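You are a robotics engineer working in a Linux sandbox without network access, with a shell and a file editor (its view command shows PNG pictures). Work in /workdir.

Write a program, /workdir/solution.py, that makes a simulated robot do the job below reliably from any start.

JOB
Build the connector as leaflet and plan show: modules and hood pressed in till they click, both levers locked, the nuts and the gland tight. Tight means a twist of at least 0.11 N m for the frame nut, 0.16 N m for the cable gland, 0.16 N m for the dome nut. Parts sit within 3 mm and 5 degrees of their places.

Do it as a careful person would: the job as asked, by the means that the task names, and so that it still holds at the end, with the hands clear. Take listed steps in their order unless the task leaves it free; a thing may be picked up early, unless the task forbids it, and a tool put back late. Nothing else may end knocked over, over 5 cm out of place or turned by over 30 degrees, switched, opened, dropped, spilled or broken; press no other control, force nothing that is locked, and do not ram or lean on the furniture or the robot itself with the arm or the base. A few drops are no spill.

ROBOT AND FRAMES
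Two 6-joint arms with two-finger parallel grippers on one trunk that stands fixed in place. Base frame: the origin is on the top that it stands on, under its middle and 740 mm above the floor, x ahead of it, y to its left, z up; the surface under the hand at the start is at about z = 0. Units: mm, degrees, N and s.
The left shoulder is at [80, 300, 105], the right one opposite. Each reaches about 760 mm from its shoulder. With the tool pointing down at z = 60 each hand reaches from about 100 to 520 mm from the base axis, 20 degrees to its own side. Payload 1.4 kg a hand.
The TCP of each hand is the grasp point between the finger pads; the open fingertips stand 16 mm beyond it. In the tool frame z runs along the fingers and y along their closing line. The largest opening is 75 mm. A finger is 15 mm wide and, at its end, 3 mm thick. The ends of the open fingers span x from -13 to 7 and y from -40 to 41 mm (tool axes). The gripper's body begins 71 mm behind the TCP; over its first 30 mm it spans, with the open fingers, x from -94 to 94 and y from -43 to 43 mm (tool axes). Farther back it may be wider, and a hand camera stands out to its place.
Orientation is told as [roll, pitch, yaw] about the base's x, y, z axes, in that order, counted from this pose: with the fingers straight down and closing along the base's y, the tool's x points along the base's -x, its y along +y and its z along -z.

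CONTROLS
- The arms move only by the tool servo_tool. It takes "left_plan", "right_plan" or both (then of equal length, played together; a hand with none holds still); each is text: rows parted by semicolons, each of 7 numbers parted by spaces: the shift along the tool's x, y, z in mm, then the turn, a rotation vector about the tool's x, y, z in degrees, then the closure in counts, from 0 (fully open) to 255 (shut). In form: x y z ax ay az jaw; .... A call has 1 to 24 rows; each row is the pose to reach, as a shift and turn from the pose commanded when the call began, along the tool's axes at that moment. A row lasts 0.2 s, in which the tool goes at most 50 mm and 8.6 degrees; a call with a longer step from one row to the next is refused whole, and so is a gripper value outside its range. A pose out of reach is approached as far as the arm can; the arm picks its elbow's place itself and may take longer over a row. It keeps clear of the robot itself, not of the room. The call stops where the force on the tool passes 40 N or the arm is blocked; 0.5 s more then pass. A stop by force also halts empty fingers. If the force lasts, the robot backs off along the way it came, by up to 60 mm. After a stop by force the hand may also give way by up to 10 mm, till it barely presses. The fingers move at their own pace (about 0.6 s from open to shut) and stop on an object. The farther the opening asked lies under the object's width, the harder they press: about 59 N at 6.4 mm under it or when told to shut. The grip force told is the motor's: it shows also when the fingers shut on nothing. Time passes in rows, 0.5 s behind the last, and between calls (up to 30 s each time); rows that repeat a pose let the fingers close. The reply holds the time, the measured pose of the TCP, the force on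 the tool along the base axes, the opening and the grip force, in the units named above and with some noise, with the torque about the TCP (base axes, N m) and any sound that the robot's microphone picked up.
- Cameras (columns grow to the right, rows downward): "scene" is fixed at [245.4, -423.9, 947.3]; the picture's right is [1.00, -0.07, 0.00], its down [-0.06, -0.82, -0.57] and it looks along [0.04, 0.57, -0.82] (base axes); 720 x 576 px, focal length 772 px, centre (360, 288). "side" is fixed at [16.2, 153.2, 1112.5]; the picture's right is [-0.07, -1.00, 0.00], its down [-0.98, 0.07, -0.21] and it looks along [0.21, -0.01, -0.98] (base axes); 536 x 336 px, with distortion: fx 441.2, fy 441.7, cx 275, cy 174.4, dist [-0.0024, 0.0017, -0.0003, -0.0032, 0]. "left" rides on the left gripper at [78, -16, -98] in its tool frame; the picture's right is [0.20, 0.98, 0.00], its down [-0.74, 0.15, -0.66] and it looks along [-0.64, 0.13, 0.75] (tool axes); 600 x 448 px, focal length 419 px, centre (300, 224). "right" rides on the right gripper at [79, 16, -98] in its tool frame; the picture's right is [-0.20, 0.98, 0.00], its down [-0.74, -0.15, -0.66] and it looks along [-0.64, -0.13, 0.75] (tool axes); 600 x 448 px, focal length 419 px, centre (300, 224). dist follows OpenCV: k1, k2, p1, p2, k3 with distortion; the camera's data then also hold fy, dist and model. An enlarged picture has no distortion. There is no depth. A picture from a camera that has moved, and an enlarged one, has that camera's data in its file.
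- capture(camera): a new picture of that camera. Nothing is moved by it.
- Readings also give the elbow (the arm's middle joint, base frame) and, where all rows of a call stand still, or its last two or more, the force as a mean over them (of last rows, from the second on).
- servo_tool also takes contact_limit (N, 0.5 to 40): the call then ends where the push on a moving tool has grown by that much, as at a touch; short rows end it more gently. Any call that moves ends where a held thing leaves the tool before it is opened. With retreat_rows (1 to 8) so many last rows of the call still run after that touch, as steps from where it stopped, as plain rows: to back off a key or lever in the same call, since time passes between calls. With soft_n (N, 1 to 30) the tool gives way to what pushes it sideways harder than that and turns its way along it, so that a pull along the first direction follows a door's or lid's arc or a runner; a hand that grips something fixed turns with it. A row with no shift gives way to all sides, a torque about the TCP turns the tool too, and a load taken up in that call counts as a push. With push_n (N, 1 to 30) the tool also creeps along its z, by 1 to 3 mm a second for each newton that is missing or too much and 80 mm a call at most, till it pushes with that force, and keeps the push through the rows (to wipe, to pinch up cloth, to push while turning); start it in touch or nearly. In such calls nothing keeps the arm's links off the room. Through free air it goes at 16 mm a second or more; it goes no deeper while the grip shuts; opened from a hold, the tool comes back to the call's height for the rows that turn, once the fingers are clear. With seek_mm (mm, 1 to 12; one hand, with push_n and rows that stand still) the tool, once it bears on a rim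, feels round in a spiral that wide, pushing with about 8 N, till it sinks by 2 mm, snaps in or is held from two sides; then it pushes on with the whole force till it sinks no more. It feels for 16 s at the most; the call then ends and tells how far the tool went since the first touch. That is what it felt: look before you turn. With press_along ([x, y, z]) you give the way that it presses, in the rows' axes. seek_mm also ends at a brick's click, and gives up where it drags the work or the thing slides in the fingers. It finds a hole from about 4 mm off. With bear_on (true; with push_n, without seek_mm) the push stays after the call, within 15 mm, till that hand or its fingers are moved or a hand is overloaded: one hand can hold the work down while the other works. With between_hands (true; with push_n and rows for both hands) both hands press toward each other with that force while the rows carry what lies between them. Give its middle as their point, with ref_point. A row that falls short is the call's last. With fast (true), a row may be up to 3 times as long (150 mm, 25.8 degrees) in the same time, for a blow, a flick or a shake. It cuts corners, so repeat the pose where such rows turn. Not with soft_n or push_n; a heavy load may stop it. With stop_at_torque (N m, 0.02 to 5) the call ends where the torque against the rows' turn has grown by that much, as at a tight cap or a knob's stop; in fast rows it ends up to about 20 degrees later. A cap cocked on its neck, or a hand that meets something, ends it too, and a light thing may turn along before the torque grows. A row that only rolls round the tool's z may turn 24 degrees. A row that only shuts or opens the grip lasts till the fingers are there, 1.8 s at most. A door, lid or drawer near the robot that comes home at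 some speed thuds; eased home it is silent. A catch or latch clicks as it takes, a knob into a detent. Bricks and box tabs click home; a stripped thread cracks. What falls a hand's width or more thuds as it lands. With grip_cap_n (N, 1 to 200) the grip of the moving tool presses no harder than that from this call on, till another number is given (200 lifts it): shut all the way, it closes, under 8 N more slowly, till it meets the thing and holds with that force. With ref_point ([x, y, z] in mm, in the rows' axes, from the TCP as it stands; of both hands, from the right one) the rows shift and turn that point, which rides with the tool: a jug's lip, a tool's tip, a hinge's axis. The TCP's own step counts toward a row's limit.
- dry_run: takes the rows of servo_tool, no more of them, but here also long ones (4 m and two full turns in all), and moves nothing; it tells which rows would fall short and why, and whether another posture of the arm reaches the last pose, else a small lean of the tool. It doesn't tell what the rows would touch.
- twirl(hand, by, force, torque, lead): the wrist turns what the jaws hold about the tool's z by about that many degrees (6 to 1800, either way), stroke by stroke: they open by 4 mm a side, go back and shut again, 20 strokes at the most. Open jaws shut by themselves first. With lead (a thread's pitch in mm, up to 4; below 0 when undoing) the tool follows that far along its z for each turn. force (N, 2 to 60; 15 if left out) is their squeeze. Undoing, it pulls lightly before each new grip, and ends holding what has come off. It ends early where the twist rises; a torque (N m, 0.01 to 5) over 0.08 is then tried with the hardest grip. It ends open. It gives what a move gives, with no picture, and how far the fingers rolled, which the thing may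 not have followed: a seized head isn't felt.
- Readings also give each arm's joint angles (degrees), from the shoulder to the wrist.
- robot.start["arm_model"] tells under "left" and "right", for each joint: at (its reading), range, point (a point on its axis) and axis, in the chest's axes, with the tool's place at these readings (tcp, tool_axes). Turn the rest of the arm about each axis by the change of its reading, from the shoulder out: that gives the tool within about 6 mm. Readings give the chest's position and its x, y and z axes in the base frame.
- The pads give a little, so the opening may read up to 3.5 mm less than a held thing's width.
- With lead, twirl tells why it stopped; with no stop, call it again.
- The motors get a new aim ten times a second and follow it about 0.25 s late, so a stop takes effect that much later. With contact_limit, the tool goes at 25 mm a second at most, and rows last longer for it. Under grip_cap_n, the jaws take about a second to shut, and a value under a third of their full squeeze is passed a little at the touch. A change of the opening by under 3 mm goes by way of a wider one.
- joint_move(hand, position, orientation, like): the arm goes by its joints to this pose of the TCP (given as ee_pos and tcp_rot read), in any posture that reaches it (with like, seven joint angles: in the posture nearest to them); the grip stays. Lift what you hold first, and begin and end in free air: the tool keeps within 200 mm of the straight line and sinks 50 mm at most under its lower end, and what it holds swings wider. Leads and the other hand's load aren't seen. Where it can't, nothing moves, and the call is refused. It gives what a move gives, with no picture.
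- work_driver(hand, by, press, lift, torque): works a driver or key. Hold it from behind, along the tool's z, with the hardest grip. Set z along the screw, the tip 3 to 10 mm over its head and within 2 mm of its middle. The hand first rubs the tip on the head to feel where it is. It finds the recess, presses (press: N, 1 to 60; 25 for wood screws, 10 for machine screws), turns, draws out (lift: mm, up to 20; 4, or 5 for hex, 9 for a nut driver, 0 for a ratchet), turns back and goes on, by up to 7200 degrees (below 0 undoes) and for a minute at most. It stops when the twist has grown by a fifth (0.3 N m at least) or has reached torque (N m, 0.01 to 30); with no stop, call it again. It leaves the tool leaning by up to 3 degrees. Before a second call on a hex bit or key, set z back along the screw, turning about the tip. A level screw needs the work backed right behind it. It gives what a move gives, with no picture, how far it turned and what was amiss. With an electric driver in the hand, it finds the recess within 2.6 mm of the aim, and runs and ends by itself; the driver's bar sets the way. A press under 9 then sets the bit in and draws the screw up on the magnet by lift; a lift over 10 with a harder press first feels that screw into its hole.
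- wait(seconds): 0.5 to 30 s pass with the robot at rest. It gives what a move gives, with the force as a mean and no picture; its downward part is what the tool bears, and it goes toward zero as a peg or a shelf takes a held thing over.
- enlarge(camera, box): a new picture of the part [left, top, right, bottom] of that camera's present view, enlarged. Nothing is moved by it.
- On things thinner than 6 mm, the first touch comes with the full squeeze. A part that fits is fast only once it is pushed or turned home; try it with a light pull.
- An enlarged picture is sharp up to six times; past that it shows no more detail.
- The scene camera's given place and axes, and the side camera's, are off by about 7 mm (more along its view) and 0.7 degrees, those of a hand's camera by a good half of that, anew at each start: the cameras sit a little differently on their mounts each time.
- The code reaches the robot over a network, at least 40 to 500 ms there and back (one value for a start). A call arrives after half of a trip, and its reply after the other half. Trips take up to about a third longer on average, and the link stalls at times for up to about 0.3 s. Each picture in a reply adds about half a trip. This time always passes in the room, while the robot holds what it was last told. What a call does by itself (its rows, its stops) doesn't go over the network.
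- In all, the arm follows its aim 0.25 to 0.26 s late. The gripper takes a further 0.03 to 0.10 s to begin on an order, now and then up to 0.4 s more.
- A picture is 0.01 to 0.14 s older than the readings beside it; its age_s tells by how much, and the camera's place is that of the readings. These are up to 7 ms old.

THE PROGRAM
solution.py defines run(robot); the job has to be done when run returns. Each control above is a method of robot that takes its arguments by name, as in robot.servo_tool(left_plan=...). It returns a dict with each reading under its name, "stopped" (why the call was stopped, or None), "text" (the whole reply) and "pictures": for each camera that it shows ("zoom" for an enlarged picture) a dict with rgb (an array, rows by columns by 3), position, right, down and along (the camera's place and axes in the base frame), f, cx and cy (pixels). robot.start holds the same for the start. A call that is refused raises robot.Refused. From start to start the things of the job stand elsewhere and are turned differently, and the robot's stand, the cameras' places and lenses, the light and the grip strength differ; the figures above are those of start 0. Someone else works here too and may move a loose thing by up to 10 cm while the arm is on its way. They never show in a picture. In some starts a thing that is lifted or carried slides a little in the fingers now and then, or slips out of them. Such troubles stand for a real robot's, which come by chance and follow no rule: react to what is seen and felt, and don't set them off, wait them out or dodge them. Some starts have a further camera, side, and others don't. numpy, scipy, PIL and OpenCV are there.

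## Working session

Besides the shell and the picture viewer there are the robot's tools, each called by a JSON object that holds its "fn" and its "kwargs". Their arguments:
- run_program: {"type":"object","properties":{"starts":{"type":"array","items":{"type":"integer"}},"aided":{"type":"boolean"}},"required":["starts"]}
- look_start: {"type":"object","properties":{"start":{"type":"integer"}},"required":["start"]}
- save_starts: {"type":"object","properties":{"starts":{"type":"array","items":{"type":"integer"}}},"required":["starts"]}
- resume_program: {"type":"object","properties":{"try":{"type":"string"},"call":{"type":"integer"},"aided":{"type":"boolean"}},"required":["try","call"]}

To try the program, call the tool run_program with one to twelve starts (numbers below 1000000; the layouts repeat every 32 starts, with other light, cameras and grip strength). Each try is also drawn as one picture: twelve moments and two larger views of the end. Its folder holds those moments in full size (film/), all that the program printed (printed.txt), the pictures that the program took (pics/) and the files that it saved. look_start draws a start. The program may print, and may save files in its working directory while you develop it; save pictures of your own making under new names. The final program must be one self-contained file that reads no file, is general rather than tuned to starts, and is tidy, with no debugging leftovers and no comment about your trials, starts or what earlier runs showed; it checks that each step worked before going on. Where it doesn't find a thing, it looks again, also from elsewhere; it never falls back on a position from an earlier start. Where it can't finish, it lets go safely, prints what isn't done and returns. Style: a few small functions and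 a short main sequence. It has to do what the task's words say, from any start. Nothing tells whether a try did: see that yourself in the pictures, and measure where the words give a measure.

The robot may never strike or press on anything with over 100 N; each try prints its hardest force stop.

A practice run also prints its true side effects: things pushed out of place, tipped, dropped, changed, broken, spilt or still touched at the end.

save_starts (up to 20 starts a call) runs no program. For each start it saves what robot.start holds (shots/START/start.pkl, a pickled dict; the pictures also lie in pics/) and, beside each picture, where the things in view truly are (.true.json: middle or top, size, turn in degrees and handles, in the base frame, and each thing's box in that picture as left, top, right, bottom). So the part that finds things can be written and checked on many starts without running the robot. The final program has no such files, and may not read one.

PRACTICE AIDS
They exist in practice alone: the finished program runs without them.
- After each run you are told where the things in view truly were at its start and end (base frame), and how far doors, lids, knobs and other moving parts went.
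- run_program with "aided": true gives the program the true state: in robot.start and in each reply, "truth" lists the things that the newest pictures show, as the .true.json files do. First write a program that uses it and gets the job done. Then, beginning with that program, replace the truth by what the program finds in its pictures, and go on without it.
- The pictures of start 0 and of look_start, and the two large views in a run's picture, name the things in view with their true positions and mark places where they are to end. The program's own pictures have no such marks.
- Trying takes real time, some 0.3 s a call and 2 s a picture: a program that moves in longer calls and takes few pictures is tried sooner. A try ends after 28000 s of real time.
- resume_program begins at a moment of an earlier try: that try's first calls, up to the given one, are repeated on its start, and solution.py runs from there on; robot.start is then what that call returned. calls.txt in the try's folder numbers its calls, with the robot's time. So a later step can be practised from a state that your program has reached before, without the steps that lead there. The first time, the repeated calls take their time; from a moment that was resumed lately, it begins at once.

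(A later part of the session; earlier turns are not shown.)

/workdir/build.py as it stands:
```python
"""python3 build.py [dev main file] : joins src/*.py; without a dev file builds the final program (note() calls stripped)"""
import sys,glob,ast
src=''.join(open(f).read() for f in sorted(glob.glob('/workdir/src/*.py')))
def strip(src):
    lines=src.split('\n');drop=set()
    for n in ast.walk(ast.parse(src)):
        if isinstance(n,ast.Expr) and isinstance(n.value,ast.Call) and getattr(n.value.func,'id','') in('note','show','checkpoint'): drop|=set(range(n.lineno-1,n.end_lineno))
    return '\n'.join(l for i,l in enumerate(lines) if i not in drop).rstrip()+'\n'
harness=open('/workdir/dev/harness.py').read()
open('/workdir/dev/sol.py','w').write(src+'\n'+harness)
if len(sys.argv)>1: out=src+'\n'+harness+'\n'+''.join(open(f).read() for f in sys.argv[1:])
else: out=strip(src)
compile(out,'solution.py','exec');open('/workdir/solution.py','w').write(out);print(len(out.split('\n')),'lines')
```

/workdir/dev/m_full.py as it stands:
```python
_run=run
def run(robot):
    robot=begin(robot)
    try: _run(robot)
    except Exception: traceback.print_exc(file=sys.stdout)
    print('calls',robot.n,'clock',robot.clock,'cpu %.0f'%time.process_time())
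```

```bash
cd /workdir; cat src/f_survey.py
```

```text
# ---------------------------------------------------------------- finding the loose things

CELLS = np.stack(np.meshgrid(np.arange(-285, 260, 15), np.arange(-540, 541, 15), 10), -1).reshape(-1, 3)


def mask_arms(bench, view):
    """Take the pixels that the arms cover out of the view."""
    mask = np.zeros(view.free.shape, np.uint8)
    for arm in bench.arms:
        hand, links = arm.balls(arm.q)
        balls = links if arm is view.arm else np.vstack([hand + (0, 0, 0, 8), links])
        depths = apply(inv(view.camera), balls[:, :3])[:, 2]
        for at, radius, depth in zip(view.pixels(balls[:, :3]), balls[:, 3], depths):
            if depth > 110:
                cv2.circle(mask, at.round().astype(int).tolist(), int(1.15 * radius * view.f / depth), 1, -1)
    view.free &= mask == 0


def in_sight(view, points, obstacles):
    at = view.pixels(points).round().astype(int)
    ok = (at > 30).all(1) & (at < view.size - 30).all(1) & (norm(points - view.camera[:3, 3], axis=1) < 520)
    ok[ok] = cv2.erode(view.free.astype(np.uint8), np.ones((31, 31)))[at[ok, 1], at[ok, 0]]
    ok[ok] = ~obstacles.hides(view.camera[:3, 3], points[ok])
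    return ok


def view_of(bench, target, distances, along=(0, 0, 1)):
    """A picture of the target, as nearly along a direction as can be; None if neither camera gets to see it."""
    obstacles = bench.obstacles(bench.unsurveyed)
    for arm in sorted(bench.able(), key=lambda arm: -arm.side * target[1] - 60 * (arm is bench.busy)):
        stands = []
        for q in bench.viewpoints(arm, target, distances):
            eye = (arm.tool(q) @ arm.mount)[:3, 3]
            if not obstacles.hides(eye, target[None])[0]:
                merit = 300 * abs(unit(eye - target) @ along) - np.abs(q - arm.q).max() / 3
                stands.append((merit + bench.random.normal(0, 12), q))
        for _, q in ranked(stands)[:3]:
            bench.call_up(arm)
            corners = bench.way(arm, q)
            if corners and arm.follow(corners):
                view = arm.look()
                mask_arms(bench, view)
                return view


def sweep(bench, hope, along):
    """Pictures of the table, the most hopeful cells that have not been seen first."""
    cells, obstacles = apply(bench.base.pose, CELLS), bench.obstacles(bench.unsurveyed)
    reach = np.min([norm(cells[:, :2] - (60, 300 * side), axis=1) for side in SIDES], 0)
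    hope = hope * (obstacles.distance(cells + (0, 0, 3)) > 0) * (reach < 680) * (reach > 70) * (cells[:, 0] > -20)
    while hope.any():
        live = np.flatnonzero(hope)
        near = cdist(cells[live], cells[live]) < 150
        best = (near @ hope[live]).argmax()
        view = view_of(bench, cells[live[best]], (340, 420), along)
        note('sweep', CELLS[live[best]], len(live), view is not None and view.q)
        hope[norm(cells - cells[live[best]], axis=1) < 40] = 0
        if view is not None:
            hope[in_sight(view, cells, obstacles)] = 0
            yield view


def shades(view):
    """Each pixel's redness, blueness and brightness, as logarithms."""
    r, g, b = cv2.split(np.log(cv2.GaussianBlur(view.rgb, (0, 0), 0.8) + np.float32(6)))
    return r - g, b - g, g


def table_shade(views):
    """The table's redness and blueness in these pictures of one camera."""
    found = np.hstack([np.array(shades(view))[:2, ::8, ::8][:, view.free[::8, ::8]] for view in views])
    return np.median(found[:, found[0] - found[1] > 0.1], axis=1)


def colours(view):
    """Masks of the parts' colours, told from the table's."""
    u, v, light = shades(view)
    u, v = u - view.arm.table[0], v - view.arm.table[1]
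    table = np.hypot(u, v) < 0.05
    light = light - np.median(light[table] if table.any() else light)
    red, blue = u > 0.3, v > 0.33
    brass, grey = (v < -0.19) & ~red, (v - u > 0.15) & ~blue
    return {'red': red, 'blue': blue, 'brass': brass, 'grey': grey, 'table': table,
            'beige': (u + v < -0.055) & (v < 0.05) & (v > -0.3),
            'black': (grey & (light < 0.1)) | ((light < -0.8) & (np.hypot(u, v) < 0.2)),
            'silver': (v - u > 0.08) & ~blue & (light > -0.45)}


def find_board(bench, name, shape, near, views):
    """Find a board near a place, as a white face with table before and beside it; also tell whether that is sure."""
    face = shape.solids[0][:4]
    rim = np.vstack([np.linspace(a, b, 12) for a, b in zip(face, np.roll(face, -1, 0))])
    outward = 10 * unit(rim - face.mean(0))
    points = np.vstack([rim - outward, (rim + outward).clip((-999, -999, 0), 999)])
    places = [near @ pose(x, y, rz=yaw)
              for x, y, yaw in product(range(-80, 81, 10), range(-130, 131, 13), range(-28, 29, 4))]
    spots, scores = np.array([apply(T, points) for T in places]), 0
    for view in views:
        masks = colours(view)
        sign = np.pad((masks['silver'] * 1.0 - 2 * masks['table']) * view.free, 1)
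        u, v = np.moveaxis(np.int32(view.pixels(spots) + 1.5).clip(0, view.size + 1), 2, 0)
        scores += sign[v, u][:, :len(rim)].sum(1) - sign[v, u][:, len(rim):].clip(-1, 0.3).sum(1)
    T, best = places[np.argmax(scores)], 0
    prior = leeway((8, 8, 2, 0.5, 0.5, 2))
    for view in views:
        fitted, share, info = view.fit(shape, T, prior, (12, 8, 6, 4, 3, 2))
        if share > 0.4:
            T, prior, best = fitted, prior + 0.02 * info, max(best, share)
    spread = np.sqrt(np.diag(inv(prior)))[:2]
    note('board', name, max(scores), best, spread, gap(bench.base.pose, T))
    return Thing(name, shape, upright(T) @ pose(-4)), spread.max() < 4


def floors(bench, view, pixel, kind):
    """The heights of the level surfaces on which a part that is seen at the pixel may rest."""
    heights, tops = [0], [apply(part.pose, 2 * part.kind.middle)[2] for part in bench.parts if part.seat is not None]
    levels = [(bench.base, (50, 154, z)) for z in sorted({65.5, *np.round(tops)})[-2:]]
    for thing, (x, y, z) in ((bench.base, PLATE), (bench.holder, HOLDER_SIZE), *levels):
        at = apply(inv(thing.pose), view.ground(pixel, z + kind.middle[2]))
        if abs(at[0]) < x / 2 + 4 and abs(at[1]) < y / 2 + 4:
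            heights.append(z)
    return heights


def likeness(view, masks, kind, T, share):
    """How well a part at T explains the picture's edges and colours; near 1 for the true one."""
    shown = view.cover(kind.shape, T, 1) & view.free
    outline = kind.shape.outline(apply(inv(T), view.eye))
    seen = len(view.samples(view.edges(kind.shape, T), T)[0]) / (len(outline) + 1)
    if seen < 0.2 or not shown.any():
        return 0
    near = np.zeros(shown.shape, np.uint8)
    for at in view.samples(outline, T)[1].round().astype(int).tolist():
        cv2.circle(near, at, round(1 + 0.8 * view.f / norm(T[:3, 3] - view.eye)), 1, -1)
    energy = (view.slopes[0][shown] + view.slopes[2][shown]).clip(10, 200) - 9.9
    explained, coloured = energy @ near[shown] / energy.sum(), masks[kind.colour][shown].mean()
    return 1.4 * share * explained ** 0.5 * min(1, 0.2 + coloured / 0.6) * min(1, 0.3 + seen)


def right_way_up(view, kind, T):
    """A module's pose or its reverse, by whether the end in view has contacts; T itself if no end shows well."""
    facing = unit(view.eye - apply(T, kind.middle)) @ T[:3, 2]
    ends = [T, T @ kind.twins[0]][::1 if facing > 0 else -1]
    points = apply(ends[0], MODULE_TOP)
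    at = np.float32(view.pixels(points))
    shown = cv2.remap(np.uint8(view.free), at, None, cv2.INTER_NEAREST).mean()
    shown -= view.hiders.hides(view.eye, points[::6, ::7].reshape(-1, 3)).mean()
    match = max(np.abs(cv2.matchTemplate(tone, pattern, cv2.TM_CCOEFF_NORMED)).max() for pattern in kind.patterns
                for tone in cv2.split(detail(cv2.remap(view.tone, at, None, cv2.INTER_LINEAR))))
    note('end', kind.name, facing, shown, match)
    if match > 0.48 and abs(facing) > 0.25:
        return ends[0]
    return ends[1] if match < 0.36 and shown > 0.7 and abs(facing) > 0.42 else T


def best_match(view, kind, guesses, sigmas, axes=np.eye(4), twins=True, doubt=0.05):
    """Fit each guess, with these spreads along the axes, and give the likeness and the pose of the best.

    A fit that ends far from the first guess loses the share doubt of its likeness.
    """
    def match(T):
        T, share, _ = view.fit(kind.shape, T, leeway(sigmas, inv(axes) @ T), (10, 7, 5, 3, 2, 2))
        return likeness(view, masks, kind, T, share), T

    def trust(T):
        change = gap(guesses[0] @ pose(*kind.middle), T @ pose(*kind.middle)) / (5, 5, 5, 12, 12, 30)
        return 1 - doubt * (1 - np.exp(-change @ change))

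    masks = colours(view)
    best = max(map(match, guesses), key=lambda fit: fit[0] * trust(fit[1]))
    if twins and kind.patterns:
        T = right_way_up(view, kind, best[1])
        return best if T is best[1] else match(T)
    return ranked([best, *((0.93 * score, T) for score, T in map(match, best[1] @ kind.twins))])[0] if twins else best


def locate(view, kind, expected, others, reach, sigmas, axes=np.eye(4), doubt=0.1):
    """Fit a part where it is expected, and within reach of the other poses along the axes' x and y."""
    small = view.shrunk(2)
    slid = ranked(small.slide(kind.shape, T, reach, axes) for T in others)
    _, T = best_match(view, kind, [expected] + [T for _, T in slid[:6]], sigmas, axes, False, doubt)
    return best_match(view, kind, [T], sigmas, axes)


def guesses_near(bench, view, kind, point, rests):
    """The most likely poses of a part that is seen near a point and rests in one of these ways."""
    pixel, reach, slid = view.pixels(point), max(11, kind.radius - 10), []
    small = view.shrunk(max(1, round(view.f / norm(point - view.eye) / max(0.8, min(1.6, 24 / reach)))))
    for rest, floor in product(rests, floors(bench, view, pixel, kind)):
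        at = view.ground(pixel, floor + apply(rest, kind.middle)[2])
        yaws = np.arange(0, kind.period if abs(rest[2, 2]) > 0.99 else 360, min(12, 400 / kind.radius))
        slid += ranked(small.slide(kind.shape, pose(*at[:2], floor, rz=yaw) @ rest, reach) for yaw in yaws)[:3]
    return [T for _, T in ranked(slid)[:6]]


def recognise(bench, view, kinds, point, earlier):
    """The kind and pose that explain best what is seen near a point: (likeness, kind, pose)."""
    found = []
    for kind in kinds:
        guesses = earlier + guesses_near(bench, view, kind, point, kind.rests[:1 if kind.radius > 50 else 4])
        score, T = best_match(view, kind, guesses, (6, 6, 2.5, 1.5, 1.5, 8))
        found.append((score * (0.98 + 0.02 * T[2, 2] - 0.15 * (T[2, 2] < -0.85)), kind, T))
    best = score, kind, T = ranked(found)[0]
    if 0.2 < score < 0.8:
        guesses = [T] + guesses_near(bench, view, kind, point, kind.slants + kind.rests[1:])
        score, T = best_match(view, kind, guesses, (6, 6, 6, 12, 12, 12))
        best = ranked([best, (score * (0.86 + 0.02 * T[2, 2] - 0.15 * (T[2, 2] < -0.85)), kind, T)])[0]
    return best


def spots(bench, view, masks, kind, on_base):
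    """The places where the picture shows a patch of this kind's colour and size that no known thing explains."""
    mask = masks[kind.colour] & view.free
    if kind.colour in ('grey', 'silver', 'black'):
        mask &= ~view.cover(MAST, grow=7) & ~view.cover(FEET, grow=7)
    for thing in bench.fixtures + bench.parts:
        below = thing is bench.base or thing in bench.parts and thing.seat is not None and thing.kind.colour != kind.colour
        if thing.pose is not None and thing.shape not in (TABLE, WALLS, UNSURVEYED) and not (on_base and below):
            shape = HOUSING if thing is bench.base and kind.colour not in ('grey', 'silver') else thing.shape
            if thing is not bench.holder or kind.colour in ('beige', 'brass', 'silver', 'grey'):
                mask &= ~view.cover(shape, thing.pose, 5)
    _, labels, stats, middles = cv2.connectedComponentsWithStats(np.uint8(mask))
    for k in 1 + np.flatnonzero(stats[1:, 4] > 25):
        size = kind.radius * view.f / norm(view.ground(middles[k]) - view.eye)
        if 0.25 < stats[k, 4] / size ** 2 < 9:
            density = cv2.GaussianBlur(np.float32(labels == k)[::3, ::3], (0, 0), size / 6)
            while density.max() > 0.2:
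                peak, at = cv2.minMaxLoc(density)[1::2]
                cv2.circle(density, at, int(size / 2) + 1, 0, -1)
                point = view.ground(3 * np.array(at), 1.2 * kind.middle[2])
                if point[0] > -10 and (np.abs(apply(inv(bench.base.pose), point))[:2] < (350, 620)).all():
                    yield peak, point


def on_plate(bench, view, kind):
    """The best match for a part that stands on the base's plate, against which grey and black do not show."""
    places = [bench.base.pose @ pose(42 * side, y, 8) for side, y in product(SIDES, range(-90, 91, 30))]
    shown = in_sight(view, np.array([apply(T, 2 * kind.middle) for T in places]), view.hiders)
    slid = ranked(view.slide(kind.shape, places[k] @ pose(rz=yaw), 16)
                  for k, yaw in product(np.flatnonzero(shown), range(0, kind.period, 15)))
    return best_match(view, kind, [T for _, T in slid[:3]], (6, 6, 2.5, 1.5, 1.5, 8)) if slid else (0, None)


def identify(bench, arm, kinds, point, *earlier):
    """Take a close picture of a point and recognise the part there; give (likeness, kind, pose)."""
    radius = max(kind.radius for kind in kinds)
    view = arm.look(point, radius + 25)
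    mask_arms(bench, view)
    view.hiders = bench.obstacles(bench.unsurveyed)
    score, kind, T = recognise(bench, view, kinds, point, list(earlier))
    note('identify', [k.name for k in kinds], point, '->', score, kind.name, T[2, 2], T[:3, 3])
    show('identify', view, (kind.shape, T))
    return score, kind, T


def lost(bench, kind=None):
    return [part for part in bench.parts if part.pose is None and kind in (None, part.kind)]


def record(bench, kind, T):
    """Take a find for the part that is known to be about there, or else for a lost one."""
    known = [part for part in bench.parts if part.kind is kind and part.pose is not None
             and norm(apply(part.pose, kind.middle) - apply(T, kind.middle)) < 22]
    for part in (known + lost(bench, kind))[:1]:
        if part.seat is None:
            part.pose = T


def examine(bench, view, failed, on_base):
    """Recognise the lost parts that the view shows; give the finds that are not sure."""
    masks, unsure, view.hiders = colours(view), [], Shape().plus(bench.base.shape, bench.base.pose)
    for kind in KINDS.values():
        tried = []
        while lost(bench, kind) and len(tried) < 4:
            places = [point for _, point in ranked(spots(bench, view, masks, kind, on_base))
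                      if all(norm(point - old) > kind.radius for old in tried)
                      and sum(colour == kind.colour and norm(point - old) < kind.radius for colour, old in failed) < 3]
            if not places:
                break
            tried.append(places[0])
            score, seen, T = identify(bench, view.arm, [k for k in KINDS.values() if k.colour == kind.colour], places[0])
            if score > 0.65 and T[2, 2] > 0.98:
                record(bench, seen, T)
            else:
                failed.append((kind.colour, places[0]))
                unsure.append((score, seen, T))
        if lost(bench, kind) and kind.colour in ('black', 'silver'):
            score, T = on_plate(bench, view, kind)
            unsure.append((score - 0.2, kind, T))
    known = bench.obstacles(bench.unsurveyed, bench.table)
    return ranked(find for find in unsure if find[0] > 0.3 and known.distance(apply(find[2], [find[1].middle])) > 0)


def inspect(bench, kind, T, least):
    """Take a second look at a find, from near by and along its axis, where its ends can be told apart."""
    middle, axis = apply(T, kind.middle), unit(T[:3, 2] + bench.random.normal(0, 0.25, 3))
    view = view_of(bench, middle + (0, 0, kind.radius + 3), (230, 300), axis) if lost(bench, kind) else None
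    if view is not None:
        score, _, T = identify(bench, view.arm, [kind], middle, T)
        if score > least:
            record(bench, kind, T)


def search(bench):
    """Find all lost parts, beginning where they were last seen; look again from elsewhere where that fails."""
    cells = apply(bench.base.pose, CELLS)
    for turn, along in enumerate(((0, 0, 1), (-0.5, 0, 0.87), (0, 0.6, 0.8), (0, -0.6, 0.8))):
        hope, failed = np.exp(-(CELLS[:, 0] / 250) ** 2 - (CELLS[:, 1] / 500) ** 2), []
        for part in lost(bench) * 2:
            if part.last is not None:
                hope += 50 * np.exp(-(norm(cells[:, :2] - part.last[:2, 3], axis=1) / 80) ** 2)
                inspect(bench, part.kind, part.last, 0.55 - 0.04 * turn)
        for view in sweep(bench, hope, along) if lost(bench) else ():
            show('sweep', view)
            for _, kind, T in examine(bench, view, failed, turn > 0):
                inspect(bench, kind, T, 0.55 - 0.04 * turn)
            if not lost(bench):
                return
    if lost(bench):
        raise Trouble(f'the {lost(bench)[0].name} was not found')


def survey(bench, views):
    """Find the two boards and all the parts; a board whose ends do not show is given room on both sides."""
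    for name, shape, x, y, end in (('leaflet', LEAFLET, 200, 175, 210), ('plan', PLAN, 210, -250, -135)):
        near = bench.base.pose @ pose(x, y)
        for along in (1, -1, 0.6, 1.3, -0.5):  # the outer end first
            view = view_of(bench, apply(near, (0, along * end, 30)), (400, 460), near[:3, :3] @ (-0.6, 0, 0.8))
            views = views + [view] * bool(view)
            board, sure = find_board(bench, name, shape, near, views)
            if sure:
                bench.fixtures.append(board)
                break
        else:
            bench.fixtures += [Thing(name, shape, board.pose @ pose(-10, aside)) for aside in (-90, 90)]
    search(bench)
    bench.fixtures.remove(bench.unsurveyed)
```

```bash
cd /workdir; cat src/g_handle.py
```

```text
# ---------------------------------------------------------------- planning moves

NO_WAY = (np.inf, None)
# A move: the tool's pose in the part's frame, the jaws' width on the part and around it, and the part's new pose.
Move = namedtuple('Move', 'arm part grasp jaws goal')


def best_of(entries):
    """The entry whose first item, its cost, is least."""
    return min(entries, key=lambda entry: entry[0], default=NO_WAY)


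def leaning(lean, depth=8):
    """The tool at a grip, leaning about the line along which the fingers close, with their tips so far past it."""
    return pose(ry=lean) @ DOWN @ pose(z=depth - 16)


def slant(T):
    """How far the tool at T is from pointing down."""
    return math.degrees(math.acos(max(-1, min(1, -T[2, 2]))))


def strain(arm, T):
    """A cost for holding the tool at T; infinite where it cannot be done."""
    q = arm.joints(T) if slant(T) < 57 else [np.nan]
    return 6 / spare(q) + (abs(q[5]) + abs(q[4] - 90)) / 300 + slant(T) / 40 if spare(q) > 2 else np.inf


def effort(bench, arm, T, jaws, rise, obstacles):
    """A cost for being at T with the fingers around something, and for getting there from behind and from above."""
    poses, free = (T, T @ pose(z=-HOVER), pose(z=rise) @ T), np.inf
    cost = max(strain(arm, stop) for stop in poses)
    if cost < np.inf:
        low, back, high = map(arm.joints, poses)
        if any(barred is arm and np.abs(q - low).max() < 12 for barred, q in bench.barred):
            return np.inf
        for q, wide in ((low, 1), (low, 0), ((2 * low + back) / 3, 1), (back, 1), (high, 0)):
            free = min(free, bench.clearance(arm, q, obstacles, jaws[wide], PARKED))
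            if free < 0.8:
                return np.inf
        hand, links = arm.balls(low, jaws[1])
        cost += max(0, 12 - ball_gap(hand, links[:9])) / 3  # the robot may refuse to fold an arm so far
        cost += 3 * sum(failed is arm and np.abs(q - back).max() < 20 for failed, q in bench.shunned)
    return cost + 5 / free


def easiest(bench, arm, poses, jaws, rise, obstacles):
    """The least effort among the tool poses that strain the arm least, and which of them it is for."""
    strains, best = np.array([strain(arm, T) for T in poses]), NO_WAY
    for rank, k in enumerate(np.argsort(strains)):
        if strains[k] + 0.3 < best[0] and rank < (12 if best[0] < np.inf else 60):
            best = best_of([best, (effort(bench, arm, poses[k], jaws, rise, obstacles), k)])
    return best


def grasps(kind):
    """All ways to hold a part of this kind, as cost, pose and jaws."""
    for (k, (width, grip)), lean in product(enumerate(kind.grips), range(-180, 180, 9)):
        for depth, slack in ((8, 10), (4, 10), (1, 10), (4, 5), (1, 5)):
            yield (8 - depth) / 3 + (10 - slack) / 2 + 2 * min(k, 2), grip @ leaning(lean, depth), (width, width + slack)


def plan_move(bench, part, goals, rise, *ignored):
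    """The best move that takes a part to one of the goals, or None."""
    obstacles, spins, options, best = bench.obstacles(part, *ignored), part.kind.spins, [], NO_WAY
    goals = np.array([goal @ spin for goal, spin in product(goals, spins)]).reshape(-1, 4, 4)
    for arm, (cost, grasp, jaws) in product(bench.able(), grasps(part.kind)):
        if (goals[:, 2] @ grasp[:, 2] < -0.55).any():
            takes = part.pose @ spins @ grasp
            options.append((cost + min(strain(arm, T) for T in takes), cost, arm, grasp, jaws, takes))
    for least, cost, arm, grasp, jaws, takes in sorted(options, key=lambda option: option[0]):
        if least + 1.3 < best[0]:
            take, i = easiest(bench, arm, takes, jaws, HOVER, obstacles)
            if cost + take + 0.7 < best[0]:
                put, k = easiest(bench, arm, goals @ grasp, jaws, rise, obstacles)
                if cost + take + put < best[0]:
                    best = cost + take + put, Move(arm, part, spins[i] @ grasp, jaws, goals[k] @ inv(spins[i]))
    return best[1]


def roomy_places(bench, part):
    """Free places on the table, within easy reach of the arm that is nearest to the base."""
    cells, foot = apply(bench.base.pose, CELLS), bench.nearest().frames(PARKED)[0, :3, 3]
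    room = bench.obstacles(bench.table, part).distance(cells) - part.kind.radius
    merit = np.minimum(room, 70) - np.abs(norm(cells - foot, axis=1) - 330).clip(60) / 3
    merit[(np.abs(CELLS[:, :2]) > (200, 420)).any(1) | (cells[:, 0] < 110) | (room < 20)] = -np.inf
    for _ in range(12):
        if merit.max() > -50:
            yield cells[merit.argmax(), :2]
            merit[norm(cells - cells[merit.argmax()], axis=1) < 70] = -np.inf


def plan_hop(bench, part, *ignored):
    """A move that stands a part on a roomy place, or else lays it there so that it can be stood up; or None."""
    kind, obstacles = part.kind, bench.obstacles(part)
    places = [pose(*at, rz=yaw) for at, yaw in product(roomy_places(bench, part), range(0, 360, 45))]
    move = plan_move(bench, part, places[::2] + places[1::8], HOVER, *ignored)
    if move is None and part.pose[2, 2] < 0.7:
        width, grip = kind.grips[0]
        raises = [spin @ grip @ leaning(45, 1) for spin in kind.spins]
        goals = [place @ rest for place, rest in product(places, kind.rests[1::2]) if any(
            effort(bench, arm, place @ rest @ G, (width, width + 10), HOVER, obstacles) < 6
            for arm, G in product(bench.able(), raises))]
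        move = plan_move(bench, part, goals, HOVER, *ignored)
    return move


def plan_room(bench, part):
    """A move that takes away a neighbour that keeps the fingers from a part, or None."""
    near = sorted((other for other in bench.parts if other is not part and other.seat is None),
                  key=lambda other: norm(other.pose[:3, 3] - part.pose[:3, 3]) - other.kind.radius)[:3]
    for others in ([near[:1], near[1:2], near[2:], near] if near else ()):
        if plan_hop(bench, part, *others):
            return next(filter(None, (plan_hop(bench, other) for other in others)), None)


# ---------------------------------------------------------------- taking and carrying

def lose(part, why):
    part.last, part.pose, part.seat = part.pose, None, None
    raise Trouble(f'the {part.name} {why}')


def look_at_part(bench, arm, part):
    """Measure a part on the table anew; tell whether it lies as was thought."""
    view = arm.look(apply(part.pose, part.kind.middle), part.kind.radius + 25)
    view.hiders = bench.obstacles(part)
    others = [pose(z=z) @ about(apply(part.pose, part.kind.middle), (0, 0, yaw)) @ part.pose
              for z, yaw in product((0, -4, 4, -8, 8), (0, -5, 5))]
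    score, T = locate(view, part.kind, part.pose, others, 16, (5, 5, 3, 1.5, 1.5, 6))
    note('part', part.name, score, gap(part.pose, T))
    show('part', view, (part.shape, T))
    if score < 0.35:
        lose(part, 'is not where it was')
    change, part.pose = gap(part.pose, T), T
    return norm(change[:3]) < 8 and norm(change[3:]) < 8


def take(bench, move):
    """Pick a part up; tell whether that was done, or whether the move has to be planned anew."""
    arm, part, (width, opened) = move.arm, move.part, move.jaws
    bench.call_up(arm)
    arm.set_jaws(width + 36)
    bench.go(arm, arm.joints(part.pose @ move.grasp @ pose(z=-HOVER)))
    if not look_at_part(bench, arm, part):
        return False
    arm.set_jaws(opened)
    T = part.pose @ move.grasp
    arm.settle(T @ pose(z=5 - HOVER), 2)
    arm.settle(T @ pose(z=-20), 1, 2)
    arm.settle(T, 0.7, 4)
    arm.settle(T, 2.2, 3)
    x, _, z, _, tilt, _ = miss = gap(T, arm.tool())
    note('grasp miss', miss, arm.force)
    if norm(miss[:3]) < 3.5:
        arm.set_jaws(0)
    note('gripped', arm.opening, width, gap(T, arm.tool()), arm.force)
    if abs(arm.opening - width + 1) > 3.8:
        arm.set_jaws(opened)
        arm.line(T @ pose(z=-HOVER))
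        lose(part, 'was missed')
    part.in_hand, part.taken, arm.load = inv(move.grasp @ pose(x, 0, z, ry=tilt)), T, part
    arm.line(pose(z=HOVER) @ T)
    if arm.opening > 5 and arm.tool()[2, 3] < T[2, 3] + HOVER / 3:
        release(arm)
        lose(part, 'does not come up')
    return True


def look_at_load(view):
    """Measure how the part sits in the fingers, where it may have slid or swung."""
    arm, part = view.arm, view.arm.load
    view.hiders = Shape().plus(finger_shape(round(arm.opening + 1)), view.tool)
    swung = [view.tool @ pose(z=3) @ about((0, 0, 8), (0, tilt, 0)) @ part.in_hand for tilt in range(-36, 37, 4)]
    score, T = locate(view, part.kind, view.tool @ part.in_hand, swung, 13, (2, 2, 0.6, 1, 1, 3),
                      view.tool @ pose(rx=90), doubt=0.2)
    note('load', part.name, score, gap(view.tool @ part.in_hand, T), arm.opening)
    show('load', view, (part.shape, T))
    if score < 0.22 or arm.opening < 5:
        raise Trouble(f'the {part.name} has slipped')
    view.hiders, part.in_hand = Shape().plus(part.shape, T), inv(view.tool) @ T


def check_room(bench, arm, goal):
    """Make sure that the hand can bring the part to the goal as it is held now."""
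    T = goal @ inv(arm.load.in_hand)
    if strain(arm, T) == np.inf or bench.clearance(arm, arm.joints(T), bench.obstacles()) < -1:
        raise Trouble(f'the {arm.load.name} has shifted in the fingers')


def release(arm):
    """Open the fingers where they are and draw them back."""
    part, arm.load = arm.load, None
    part.pose = arm.tool() @ part.in_hand
    arm.set_jaws(arm.opening + 11)
    arm.line(arm.tool() @ pose(z=-HOVER))


def set_down(bench, move):
    arm, part = move.arm, move.part
    bench.go(arm, arm.joints(pose(z=HOVER) @ move.goal @ inv(part.in_hand)))
    look_at_load(arm.look(apply(arm.tool() @ part.in_hand, part.kind.middle), part.kind.radius + 25))
    check_room(bench, arm, move.goal)
    T = move.goal @ inv(part.in_hand)
    arm.settle(pose(z=8) @ T, 1.5, 3)
    arm.line(pose(z=-2) @ T, 40)
    if arm.tool()[2, 3] > T[2, 3] + 7:
        raise Trouble(f'the {part.name} does not come down')
    release(arm)
    part.pose = move.goal


def recover(bench):
    """After some trouble: put a held part back where it was taken, or count it lost, and draw the hand back."""
    arm = bench.busy
    if arm and arm.load and arm.opening > 5:
        bench.go(arm, arm.joints(pose(z=HOVER) @ arm.load.taken))
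        if arm.opening > 5:
            arm.line(arm.load.taken, 40, contact_limit=12)
            release(arm)
    if arm and arm.load:
        part, arm.load = arm.load, None
        part.last, part.pose = arm.tool(), None
```

```bash
cd /workdir; cat src/h_build.py
```

```text
# ---------------------------------------------------------------- building in

def assembly(bench, but=None):
    """The base with the parts that are built in, in the base's frame."""
    shape = bench.base.shape
    for part in bench.parts:
        if part.seat is not None and part is not but:
            shape = shape.plus(part.shape, part.seat)
    return shape


def look_at_work(bench, view, but=None):
    """The base's pose as this view shows it, which makes up for what is left of the arm's errors."""
    work, home, small = assembly(bench, but), bench.base.pose, view.shrunk(2)
    slid = ranked(small.slide(work, pose(z=z) @ home, 10) for z in (0, -3, 3, -6, 6))
    T, share, _ = max((view.fit(work, T, leeway((3, 3, 2, 0.12, 0.12, 0.3)), (8, 6, 4, 3, 2, 2), home)
                       for T in [home] + [T for _, T in slid[:3]]), key=lambda fit: fit[1])
    note('work', share, gap(bench.base.pose, T))
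    show('work', view, (work, T))
    if share < 0.25:
        raise Trouble('the work cannot be made out')
    return T


def line_up(bench, arm, seat):
    """Look at the held part and at the work; give the part's pose at its seat."""
    part = arm.load
    view = arm.look(apply(bench.base.pose @ seat, part.kind.middle + (0, 0, 10)), max(75, part.kind.radius + 25))
    look_at_load(view)
    check_room(bench, arm, pose(z=part.kind.release) @ bench.base.pose @ seat)
    return look_at_work(bench, view) @ seat


def line_up_hood(bench, arm, seat):
    """The hood hides the work, so it is held to either side while looking."""
    above, home, shifts = arm.tool(), bench.base.pose @ seat, []
    for side in SIDES:
        aside = pose(*70 * side * home[:3, 0]) @ above
        if spare(arm.joints(aside)) > 1 and bench.clearance(arm, arm.joints(aside), bench.obstacles()) > 8:
            arm.line(aside)
            shifts.append(gap(home, line_up(bench, arm, seat)))
    return home @ pose(*np.mean(shifts, 0)) if shifts else line_up(bench, arm, seat)


def lower(arm, home):
    """Lower the held part from just above the work to its release height; tell whether it got there."""
    kind, T = arm.load.kind, home @ inv(arm.load.in_hand)

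    def height():
        return (inv(home) @ arm.tool() @ arm.load.in_hand)[2, 3]

    arm.settle(pose(z=kind.clear) @ T, 0.5)
    for z in np.linspace(kind.clear, kind.release - 2, int((kind.clear - kind.release) / 7) + 2)[1:]:
        if height() > z:
            arm.line(pose(z=z) @ T, 40)
        note('lower', z, height(), gap(home, arm.tool() @ arm.load.in_hand), arm.force)
        if height() > z + 4:
            arm.anchor()
            arm.drive([arm.aim] * 3, push_n=6, seek_mm=4, press_along=(-arm.tool()[2, :3]).round(3).tolist())
            note('seek', height(), gap(home, arm.tool() @ arm.load.in_hand), arm.force)
            if height() > z + 5:
                return False
            T = pose(z=-height()) @ arm.tool()
    return True


def insert(bench, move):
    """Bring the held part to its seat and let it go there."""
    arm, part = move.arm, move.part
    seat = inv(bench.base.pose) @ pose(z=-part.kind.release) @ move.goal
    bench.go(arm, arm.joints(pose(z=part.kind.clear + 20) @ bench.base.pose @ seat @ inv(part.in_hand)))
    bench.listen()
    for _ in range(3):
        if part.name == 'hood':
            home = line_up_hood(bench, arm, seat)
            arm.settle(pose(z=part.kind.clear + 12) @ home @ inv(part.in_hand), 2)
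        else:
            arm.settle(pose(z=part.kind.clear + 2) @ line_up(bench, arm, seat) @ inv(part.in_hand), 1, 3)
            home = line_up(bench, arm, seat)
        if lower(arm, home):
            release(arm)
            part.seat, part.pose = seat, bench.base.pose @ seat
            return
        arm.line(pose(z=part.kind.clear + 20) @ home @ inv(part.in_hand))
    raise Trouble(f'the {part.name} does not go in')


def look_at_seated(bench, arm, part):
    """Measure a part that is built in; give the pose of its seat and how far above that it stands."""
    kind = part.kind
    view = arm.look(apply(part.pose, kind.middle), max(75, kind.radius + 25))
    view.hiders = Shape().plus(part.shape, part.pose)
    base = look_at_work(bench, view, part)
    view.hiders, home = Shape().plus(assembly(bench, part), base), base @ part.seat
    guesses = [home @ pose(z=z, rz=yaw) for z in range(0, int(kind.release) + 6, 2)
               for yaw in (range(0, 60, 10) if kind.period == 60 else (0,))]
    score, T = best_match(view, kind, guesses, (1.2, 1.2, 3, 1.2, 1.2, 5), twins=False, doubt=0)
    tilted = [T @ pose(z=z) @ about(kind.middle, pose(rz=way)[:3, 0] * tilt)
              for tilt, way, z in product((12, 24), range(0, 360, 45), (1, 6))]
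    rival, askew = locate(view, kind, tilted[0], tilted, 8, (4, 4, 4, 5, 5, 5), doubt=0)
    note('seated', part.name, score, gap(home, T), rival)
    show('seated', view, (part.shape, T))
    if score < max(0.28, rival / 1.5) or gap(home, T)[2] > kind.release + (0 if part.name in ('frame', 'bung') else 5):
        part.pose = askew if rival > score else T
        lose(part, 'is not in its place')
    if kind.period == 60:
        part.seat = part.seat @ pose(rz=gap(home, T)[5])
    return home, gap(home, T)[2]


def next_move(bench, part, seat, patient):
    """The next move that brings a part toward its seat, and whether it is the last one."""
    kind = part.kind
    for _ in range(12):
        last = plan_move(bench, part, [pose(z=kind.release) @ bench.base.pose @ seat], kind.clear + 20 - kind.release)
        move = last
        if last is None or patient and slant(last.goal @ last.grasp) > 30:
            move = plan_hop(bench, part) or last or plan_room(bench, part)
        if move is None:
            break
        bench.call_up(move.arm)
        if all(bench.permits(move.arm, T @ move.grasp) for T in (move.part.pose, move.goal)):
            return move, move is last
    lose(part, 'cannot be got at')


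def place(bench, name, seat):
    """Build a part of this name in, by way of the table where it cannot be done at once."""
    def merit(part):
        """A part that lies on the work comes first, then one that stands upright."""
        return 3 * (part.pose[2, 3] > 50) + part.pose[2, 2] - norm(part.pose[:3, 3] - bench.base.pose[:3, 3]) / 999

    for hops in range(10):
        search(bench)
        part = max((part for part in bench.parts if part.name == name and part.seat is None), key=merit)
        off = gap(bench.base.pose @ seat, part.pose)
        if norm(off[:2]) < 4.5 and off[2] < part.kind.release + 3 and part.pose[2, 2] > 0.985:
            part.seat, part.pose = seat, bench.base.pose @ seat
            return part
        move, last = next_move(bench, part, seat, hops < 3)
        note('move', name, last, move.part.name, move.arm.name, move.jaws, slant(move.part.pose @ move.grasp), slant(move.goal @ move.grasp), move.goal[:3, 3])
        if not take(bench, move):
            continue
        if last:
            insert(bench, move)
            look_at_seated(bench, move.arm, part)
            return part
        set_down(bench, move)
    raise Trouble(f'the {name} could not be brought within reach')


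def hover(bench, arm, T, width):
    """Go to a place behind the tool pose T, leaning where the arm cannot get straight above it."""
    obstacles = bench.obstacles()
    poses = [T @ about((0, 0, 8), pose(rz=way)[:3, 0] * lean) @ pose(z=-HOVER)
             for lean, way in product((0, 8, 16, 24, 32), range(0, 360, 45))]
    _, back = best_of((strain(arm, back), back) for back in poses if strain(arm, back) < np.inf
                      and bench.clearance(arm, arm.joints(back), obstacles, width, PARKED) > 6)
    if back is None:
        raise Trouble(f'the {arm.name} arm cannot get above the work')
    bench.call_up(arm)
    if norm(gap(arm.tool(), back)[:3]) > 60 or np.abs(arm.joints(back) - arm.q).max() > 45:
        arm.set_jaws(width)
        bench.go(arm, arm.joints(back))
    else:
        arm.line(back)
        arm.set_jaws(width)
    return back


def press_home(bench, part):
    """Press on a part's top with both fingertips till it clicks; leaning fingers do so with their lower corners."""
    (width, step), obstacles = (29, 90) if part.name == 'hood' else (14, 180), bench.obstacles(part)
    tops = [part.pose @ pose(z=2 * part.kind.middle[2] + 2, rz=yaw) @ leaning(lean, 0) @ pose(5 * np.sign(lean))
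            for yaw, lean in product(range(0, 360, step), (0, 9, -9, 18, -18, 27, -27, 36, -36))]
    cost, arm, top = best_of((effort(bench, arm, T, (width, width), 15, obstacles) + slant(T) / 10
                              + (arm is not bench.busy), arm, T) for arm, T in product(bench.able(), tops))
    if cost == np.inf:
        raise Trouble(f'the fingers cannot get on the {part.name}')
    for force in (18, 23, 28):
        if not bench.heard('snap'):
            back = hover(bench, arm, pose(z=10) @ top, width + 36)
            T = look_at_seated(bench, arm, part)[0] @ inv(part.pose) @ top
            arm.set_jaws(width)
            arm.settle(pose(z=part.kind.release + 4) @ T, 0.8, 3)
            arm.press(pose(z=-2) @ T, force)
            arm.line(back)
    if not bench.heard('snap'):
        lose(part, 'does not click in')


# ---------------------------------------------------------------- screwing and locking

THREADS = {'frame nut': (0.8, 16, 22), 'gland': (1.5, 31.5, 19), 'dome nut': (1.5, 36, 14)}  # pitch, grip's width and height


def widest_arc(bench, part, width, height):
    """The arm that can make the longest clockwise stroke on a part, and the tool's poses in the part's frame."""
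    obstacles, best = bench.obstacles(part), (-5, None, None)
    for lean, arm in product((0, 8, -8, 16, -16), bench.able()):
        arc, cost = [], abs(lean) / 2 + 3 * (arm is not bench.busy)
        for turn in range(0, -600, -8) if cost - 26 < best[0] else ():
            G = pose(z=height, rz=turn) @ leaning(lean)
            low, high = (arm.joints(pose(z=z) @ part.pose @ G) for z in (0, part.kind.release))
            free = min(spare(low), spare(high)) > 2 and bench.clearance(arm, low, obstacles, width + 16, PARKED) > 1.5
            arc = arc[-25:] + [(G, low[5])] if free else []
            if arc:
                best = best_of([best, (cost - len(arc) + abs(arc[0][1] + low[5]) / 200, arm, [G for G, _ in arc])])
    if best[1] is None:
        raise Trouble(f'there is no room to turn the {part.name}')
    return best[1:]


def nearest(arm, poses):
    return int(np.argmin([norm(gap(arm.tool(), T)[3:]) for T in poses]))


def stroke(arm, poses, width):
    """Take a new grip and turn along the poses; give how far it turned, and whether the twist stopped it for good."""
    arm.trace(poses[nearest(arm, poses)::-1])
    arm.settle(poses[0], 1, 2)
    arm.set_jaws(0)
    note('grip', arm.opening, gap(arm.tool(), poses[0]))
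    at = short = 0
    while at < len(poses) - 3 and short < 2:
        before = arm.tool()
        free = arm.trace([pose(z=-1.5) @ T for T in poses[at + 1:]], stop_at_torque=0.28)
        note('stroke', norm(gap(before, arm.tool())[3:]), free)
        short = short + 1 if not free and norm(gap(before, arm.tool())[3:]) < 15 else 0
        at = len(poses) - 1 if free else nearest(arm, poses)
    arm.set_jaws(width + 16)
    return 8 * at, short == 2


def screw(bench, part):
    """Turn a part down its thread till the twist stops it at its seat."""
    pitch, width, height = THREADS[part.name]
    arm, arc = widest_arc(bench, part, width, height)
    note('arc', arm.name, len(arc))
    tight = False
    for rounds in range(5):
        back = hover(bench, arm, part.pose @ arc[len(arc) // 2], width + 30)
        home, above = look_at_seated(bench, arm, part)
        if above < 1.8 and (tight or rounds > 1):  # pads that slip twist it harder than the stop does
            return
        home, turned = pose(*home[:3, 3] - part.pose[:3, 3]) @ part.pose, 0
        arm.set_jaws(width + 16)
        arm.line(home @ pose(z=max(above, 0)) @ arc[len(arc) // 2])
        while True:
            poses = [home @ pose(z=max(0, above - pitch * turned / 360)) @ G for G in arc]
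            by, tight = stroke(arm, poses, width)
            turned += by + 1
            if tight or turned > 360 * (above / pitch + 1.5):
                break
        note('screwed', turned / 360, tight)
        arm.trace([poses[k] for k in np.linspace(nearest(arm, poses), len(arc) // 2, 14).round().astype(int)])
        arm.line(back)
    raise Trouble(f'the {part.name} does not screw down')


def look_at_lever(bench, side):
    """Measure, from beside it, how far the lever on that side is raised."""
    for way in (-1, 1, -0.5):
        view = view_of(bench, apply(bench.base.pose, (0, 85 * side, 55)), (230, 290),
                       bench.base.pose[:3, :3] @ unit(np.array([way, 0.5 * side, 0.9])))
        if view is not None:
            base = look_at_work(bench, view)
            view.hiders = Shape().plus(BASE, base).plus(HOOD, base @ pose(z=58.5))
            fits = [(view.fit(LEVER, base @ lever_pose(side, raised), leeway([0.3] * 6), (3, 2, 2))[1], raised)
                    for raised in np.arange(0, 36, 2.5)]
            note('lever', side, np.array(fits)[:, 0])
            show('lever', view, (LEVER, base @ lever_pose(side, max(fits)[1])))
            if max(fits)[0] > max(0.25, 1.25 * np.median(fits, 0)[0]):
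                bench.raised[side] = max(fits)[1]
                bench.base.shape = base_shape(bench.raised[1], bench.raised[-1])
                return
    raise Trouble('a lever cannot be made out')


def lift(bench, side):
    """Take a lever by its cheeks and lift it till it clicks."""
    def grip(raised):
        return pose(*apply(lever_pose(side, raised), (0, 99, 37)), rz=90 - 90 * side)

    obstacles, first = bench.obstacles(), bench.raised[side]
    holds = [pose(rz=90 * way) @ leaning(lean * way) for lean, way in product((5, 15, 25, 35), SIDES)]
    cost, arm, G = best_of((sum(effort(bench, arm, bench.base.pose @ grip(raised) @ G, (66, 73), 5, obstacles)
                                for raised in (0, 35)) + (arm is not bench.busy), arm, G)
                           for arm, G in product(bench.able(), holds))
    if cost == np.inf:
        raise Trouble('the fingers cannot get at a lever')
    bench.call_up(arm)
    arm.set_jaws(75)
    bench.go(arm, arm.joints(bench.base.pose @ grip(first) @ G @ pose(z=-HOVER)))
    T = look_at_work(bench, arm.look()) @ grip(first) @ G
    arm.settle(T @ pose(z=-30), 1.5, 3)
    arm.settle(T, 1, 3)
    arm.set_jaws(0)
    arm.anchor()
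    base = arm.tool() @ inv(grip(first) @ G)
    for raised in np.arange(first + 8, 85, 6):
        free = arm.follow([arm.joints(base @ grip(raised) @ G)], 40)
        if not free or bench.heard('click') or norm(arm.force) > 30 or arm.opening < 50:
            break
    note('lifted', raised, arm.force, arm.sounds)
    arm.anchor()
    arm.set_jaws(75)
    arm.line(arm.tool() @ pose(z=-HOVER))


def lock(bench, side):
    for _ in range(3):
        bench.listen()
        lift(bench, side)
        look_at_lever(bench, side)
        if bench.raised[side] > (29 if bench.heard('click') else 34):
            return
    raise Trouble('a lever does not lock')


# ---------------------------------------------------------------- the job

MODULES = ('power', 'air', 'signal', 'signal', 'air', 'power')  # in the plan's order
PARTS = ('frame', 'frame nut', 'frame nut', *(f'{sort} module' for sort in MODULES), 'hood', 'gland', 'bung', 'dome nut')


def fit_in(bench, name, seat):
    """Build a part in and make it fast, going on from where an earlier attempt stopped."""
    there = [part for part in bench.parts if part.seat is not None and norm(part.seat[:3, 3] - seat[:3, 3]) < 1]
    part = there[0] if there else place(bench, name, seat)
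    if name in THREADS:
        screw(bench, part)
    elif name == 'hood' or 'module' in name:
        press_home(bench, part)


def steps(bench):
    """The leaflet's steps. The modules go in from the end at which the fingers' wide side passes no neighbour."""
    slots = list(zip('FEDCBA', MODULES, SLOTS))[::-bench.nearest().side]
    nuts = [(f'frame nut {k}', fit_in, 'frame nut', pose(0, side * STUD, 70)) for k, side in enumerate(SIDES, 1)]
    return [('frame', fit_in, 'frame', pose(z=56)), *nuts, *nuts,
            *[(f'module {letter}', fit_in, f'{sort} module', pose(0, y, 60, rz=90)) for letter, sort, y in slots],
            ('hood', fit_in, 'hood', pose(z=58.5)), ('left lever', lock, 1), ('right lever', lock, -1),
            ('gland', fit_in, 'gland', pose(z=115.7)), ('bung', fit_in, 'bung', pose(z=125.7)),
            ('dome nut', fit_in, 'dome nut', pose(z=135.7))]


def persist(bench, action, *arguments):
    """Do a step, and after any trouble recover and try it again."""
    bench.shunned = []
    bench.listen()
    for left in reversed(range(7)):
        try:
            recover(bench)
            return action(bench, *arguments)
        except (Trouble, bench.robot.Refused) as trouble:
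            print(f'Trouble: {trouble}')
            note('TROUBLE', trouble)
            bench.shunned.append((bench.busy, bench.busy.q))
            if not left:
                raise


def withdraw(bench):
    """Let go of what is held and park both arms."""
    for action in (recover, *[lambda bench, arm=arm: bench.go(arm, PARKED) for arm in bench.arms]):
        try:
            action(bench)
        except (Trouble, bench.robot.Refused) as trouble:
            print(f'Trouble: {trouble}')


def run(robot):
    bench = Bench(robot)
    bench.parts = [Part(KINDS[name]) for name in PARTS]
    todo = [('the whole job',)]
    try:
        survey(bench, calibrate(bench))
        todo = steps(bench)
        while todo:
            checkpoint('%02d' % (17 - len(todo)), bench)
            persist(bench, *todo[0][1:])
            todo.pop(0)
        print('The connector is built.')
    except (Trouble, robot.Refused) as trouble:
        print(f'Not done, as {trouble}: {", ".join(step[0] for step in todo)}.')
    finally:
        withdraw(bench)
```

```bash
cd /workdir; python3 build.py dev/m_full.py; wc -l solution.py; cat dev/v.sh; ls dev; df -h . | tail -1; du -sh runs
```

```text
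1994 lines
1993 solution.py
#!/bin/bash
# v.sh run from to [extra exclude]
awk -v a=${2:-0} -v b=${3:-99999} '{n=substr($1,2)+0} n>=a&&n<=b' /workdir/runs/$1/dbg.txt | grep -v -E "${4:-drive|sighting|stroke|grip |identify|sweep|grasp miss}" | sed "s/np.float64//g; s/'stopped': 'stopped//" | cut -c1-160
__pycache__
arm_2left.pkl
arm_5left.pkl
arm_5right.pkl
armerr.py
basefit.pkl
calls.py
calq.py
calstudy.pkl
calstudy.py
calstudy2.py
col.pkl
colstat.py
finger.pkl
fit_base.py
fit_finger.py
fitdims.py
harness.py
joint.pkl
joint.py
kin.py
lag.py
logr.py
m_cal.py
m_full.py
m_res.py
m_sv.py
m_x.py
mont.py
ortho.py
prof.py
rect.py
res.py
sol.py
stiff.py
sub.py
t_board.py
t_end.py
t_fit.py
t_id.py
t_ld.py
t_look.py
t_mount.py
t_plan.py
t_rec.py
t_seat.py
t_self.py
t_self2.py
t_spots.py
t_work.py
t_work2.py
v.sh
vis.py
x_lib.py
zs.py
/dev/vda        252G  5.6G   76G   7% /
3.9G	runs
```

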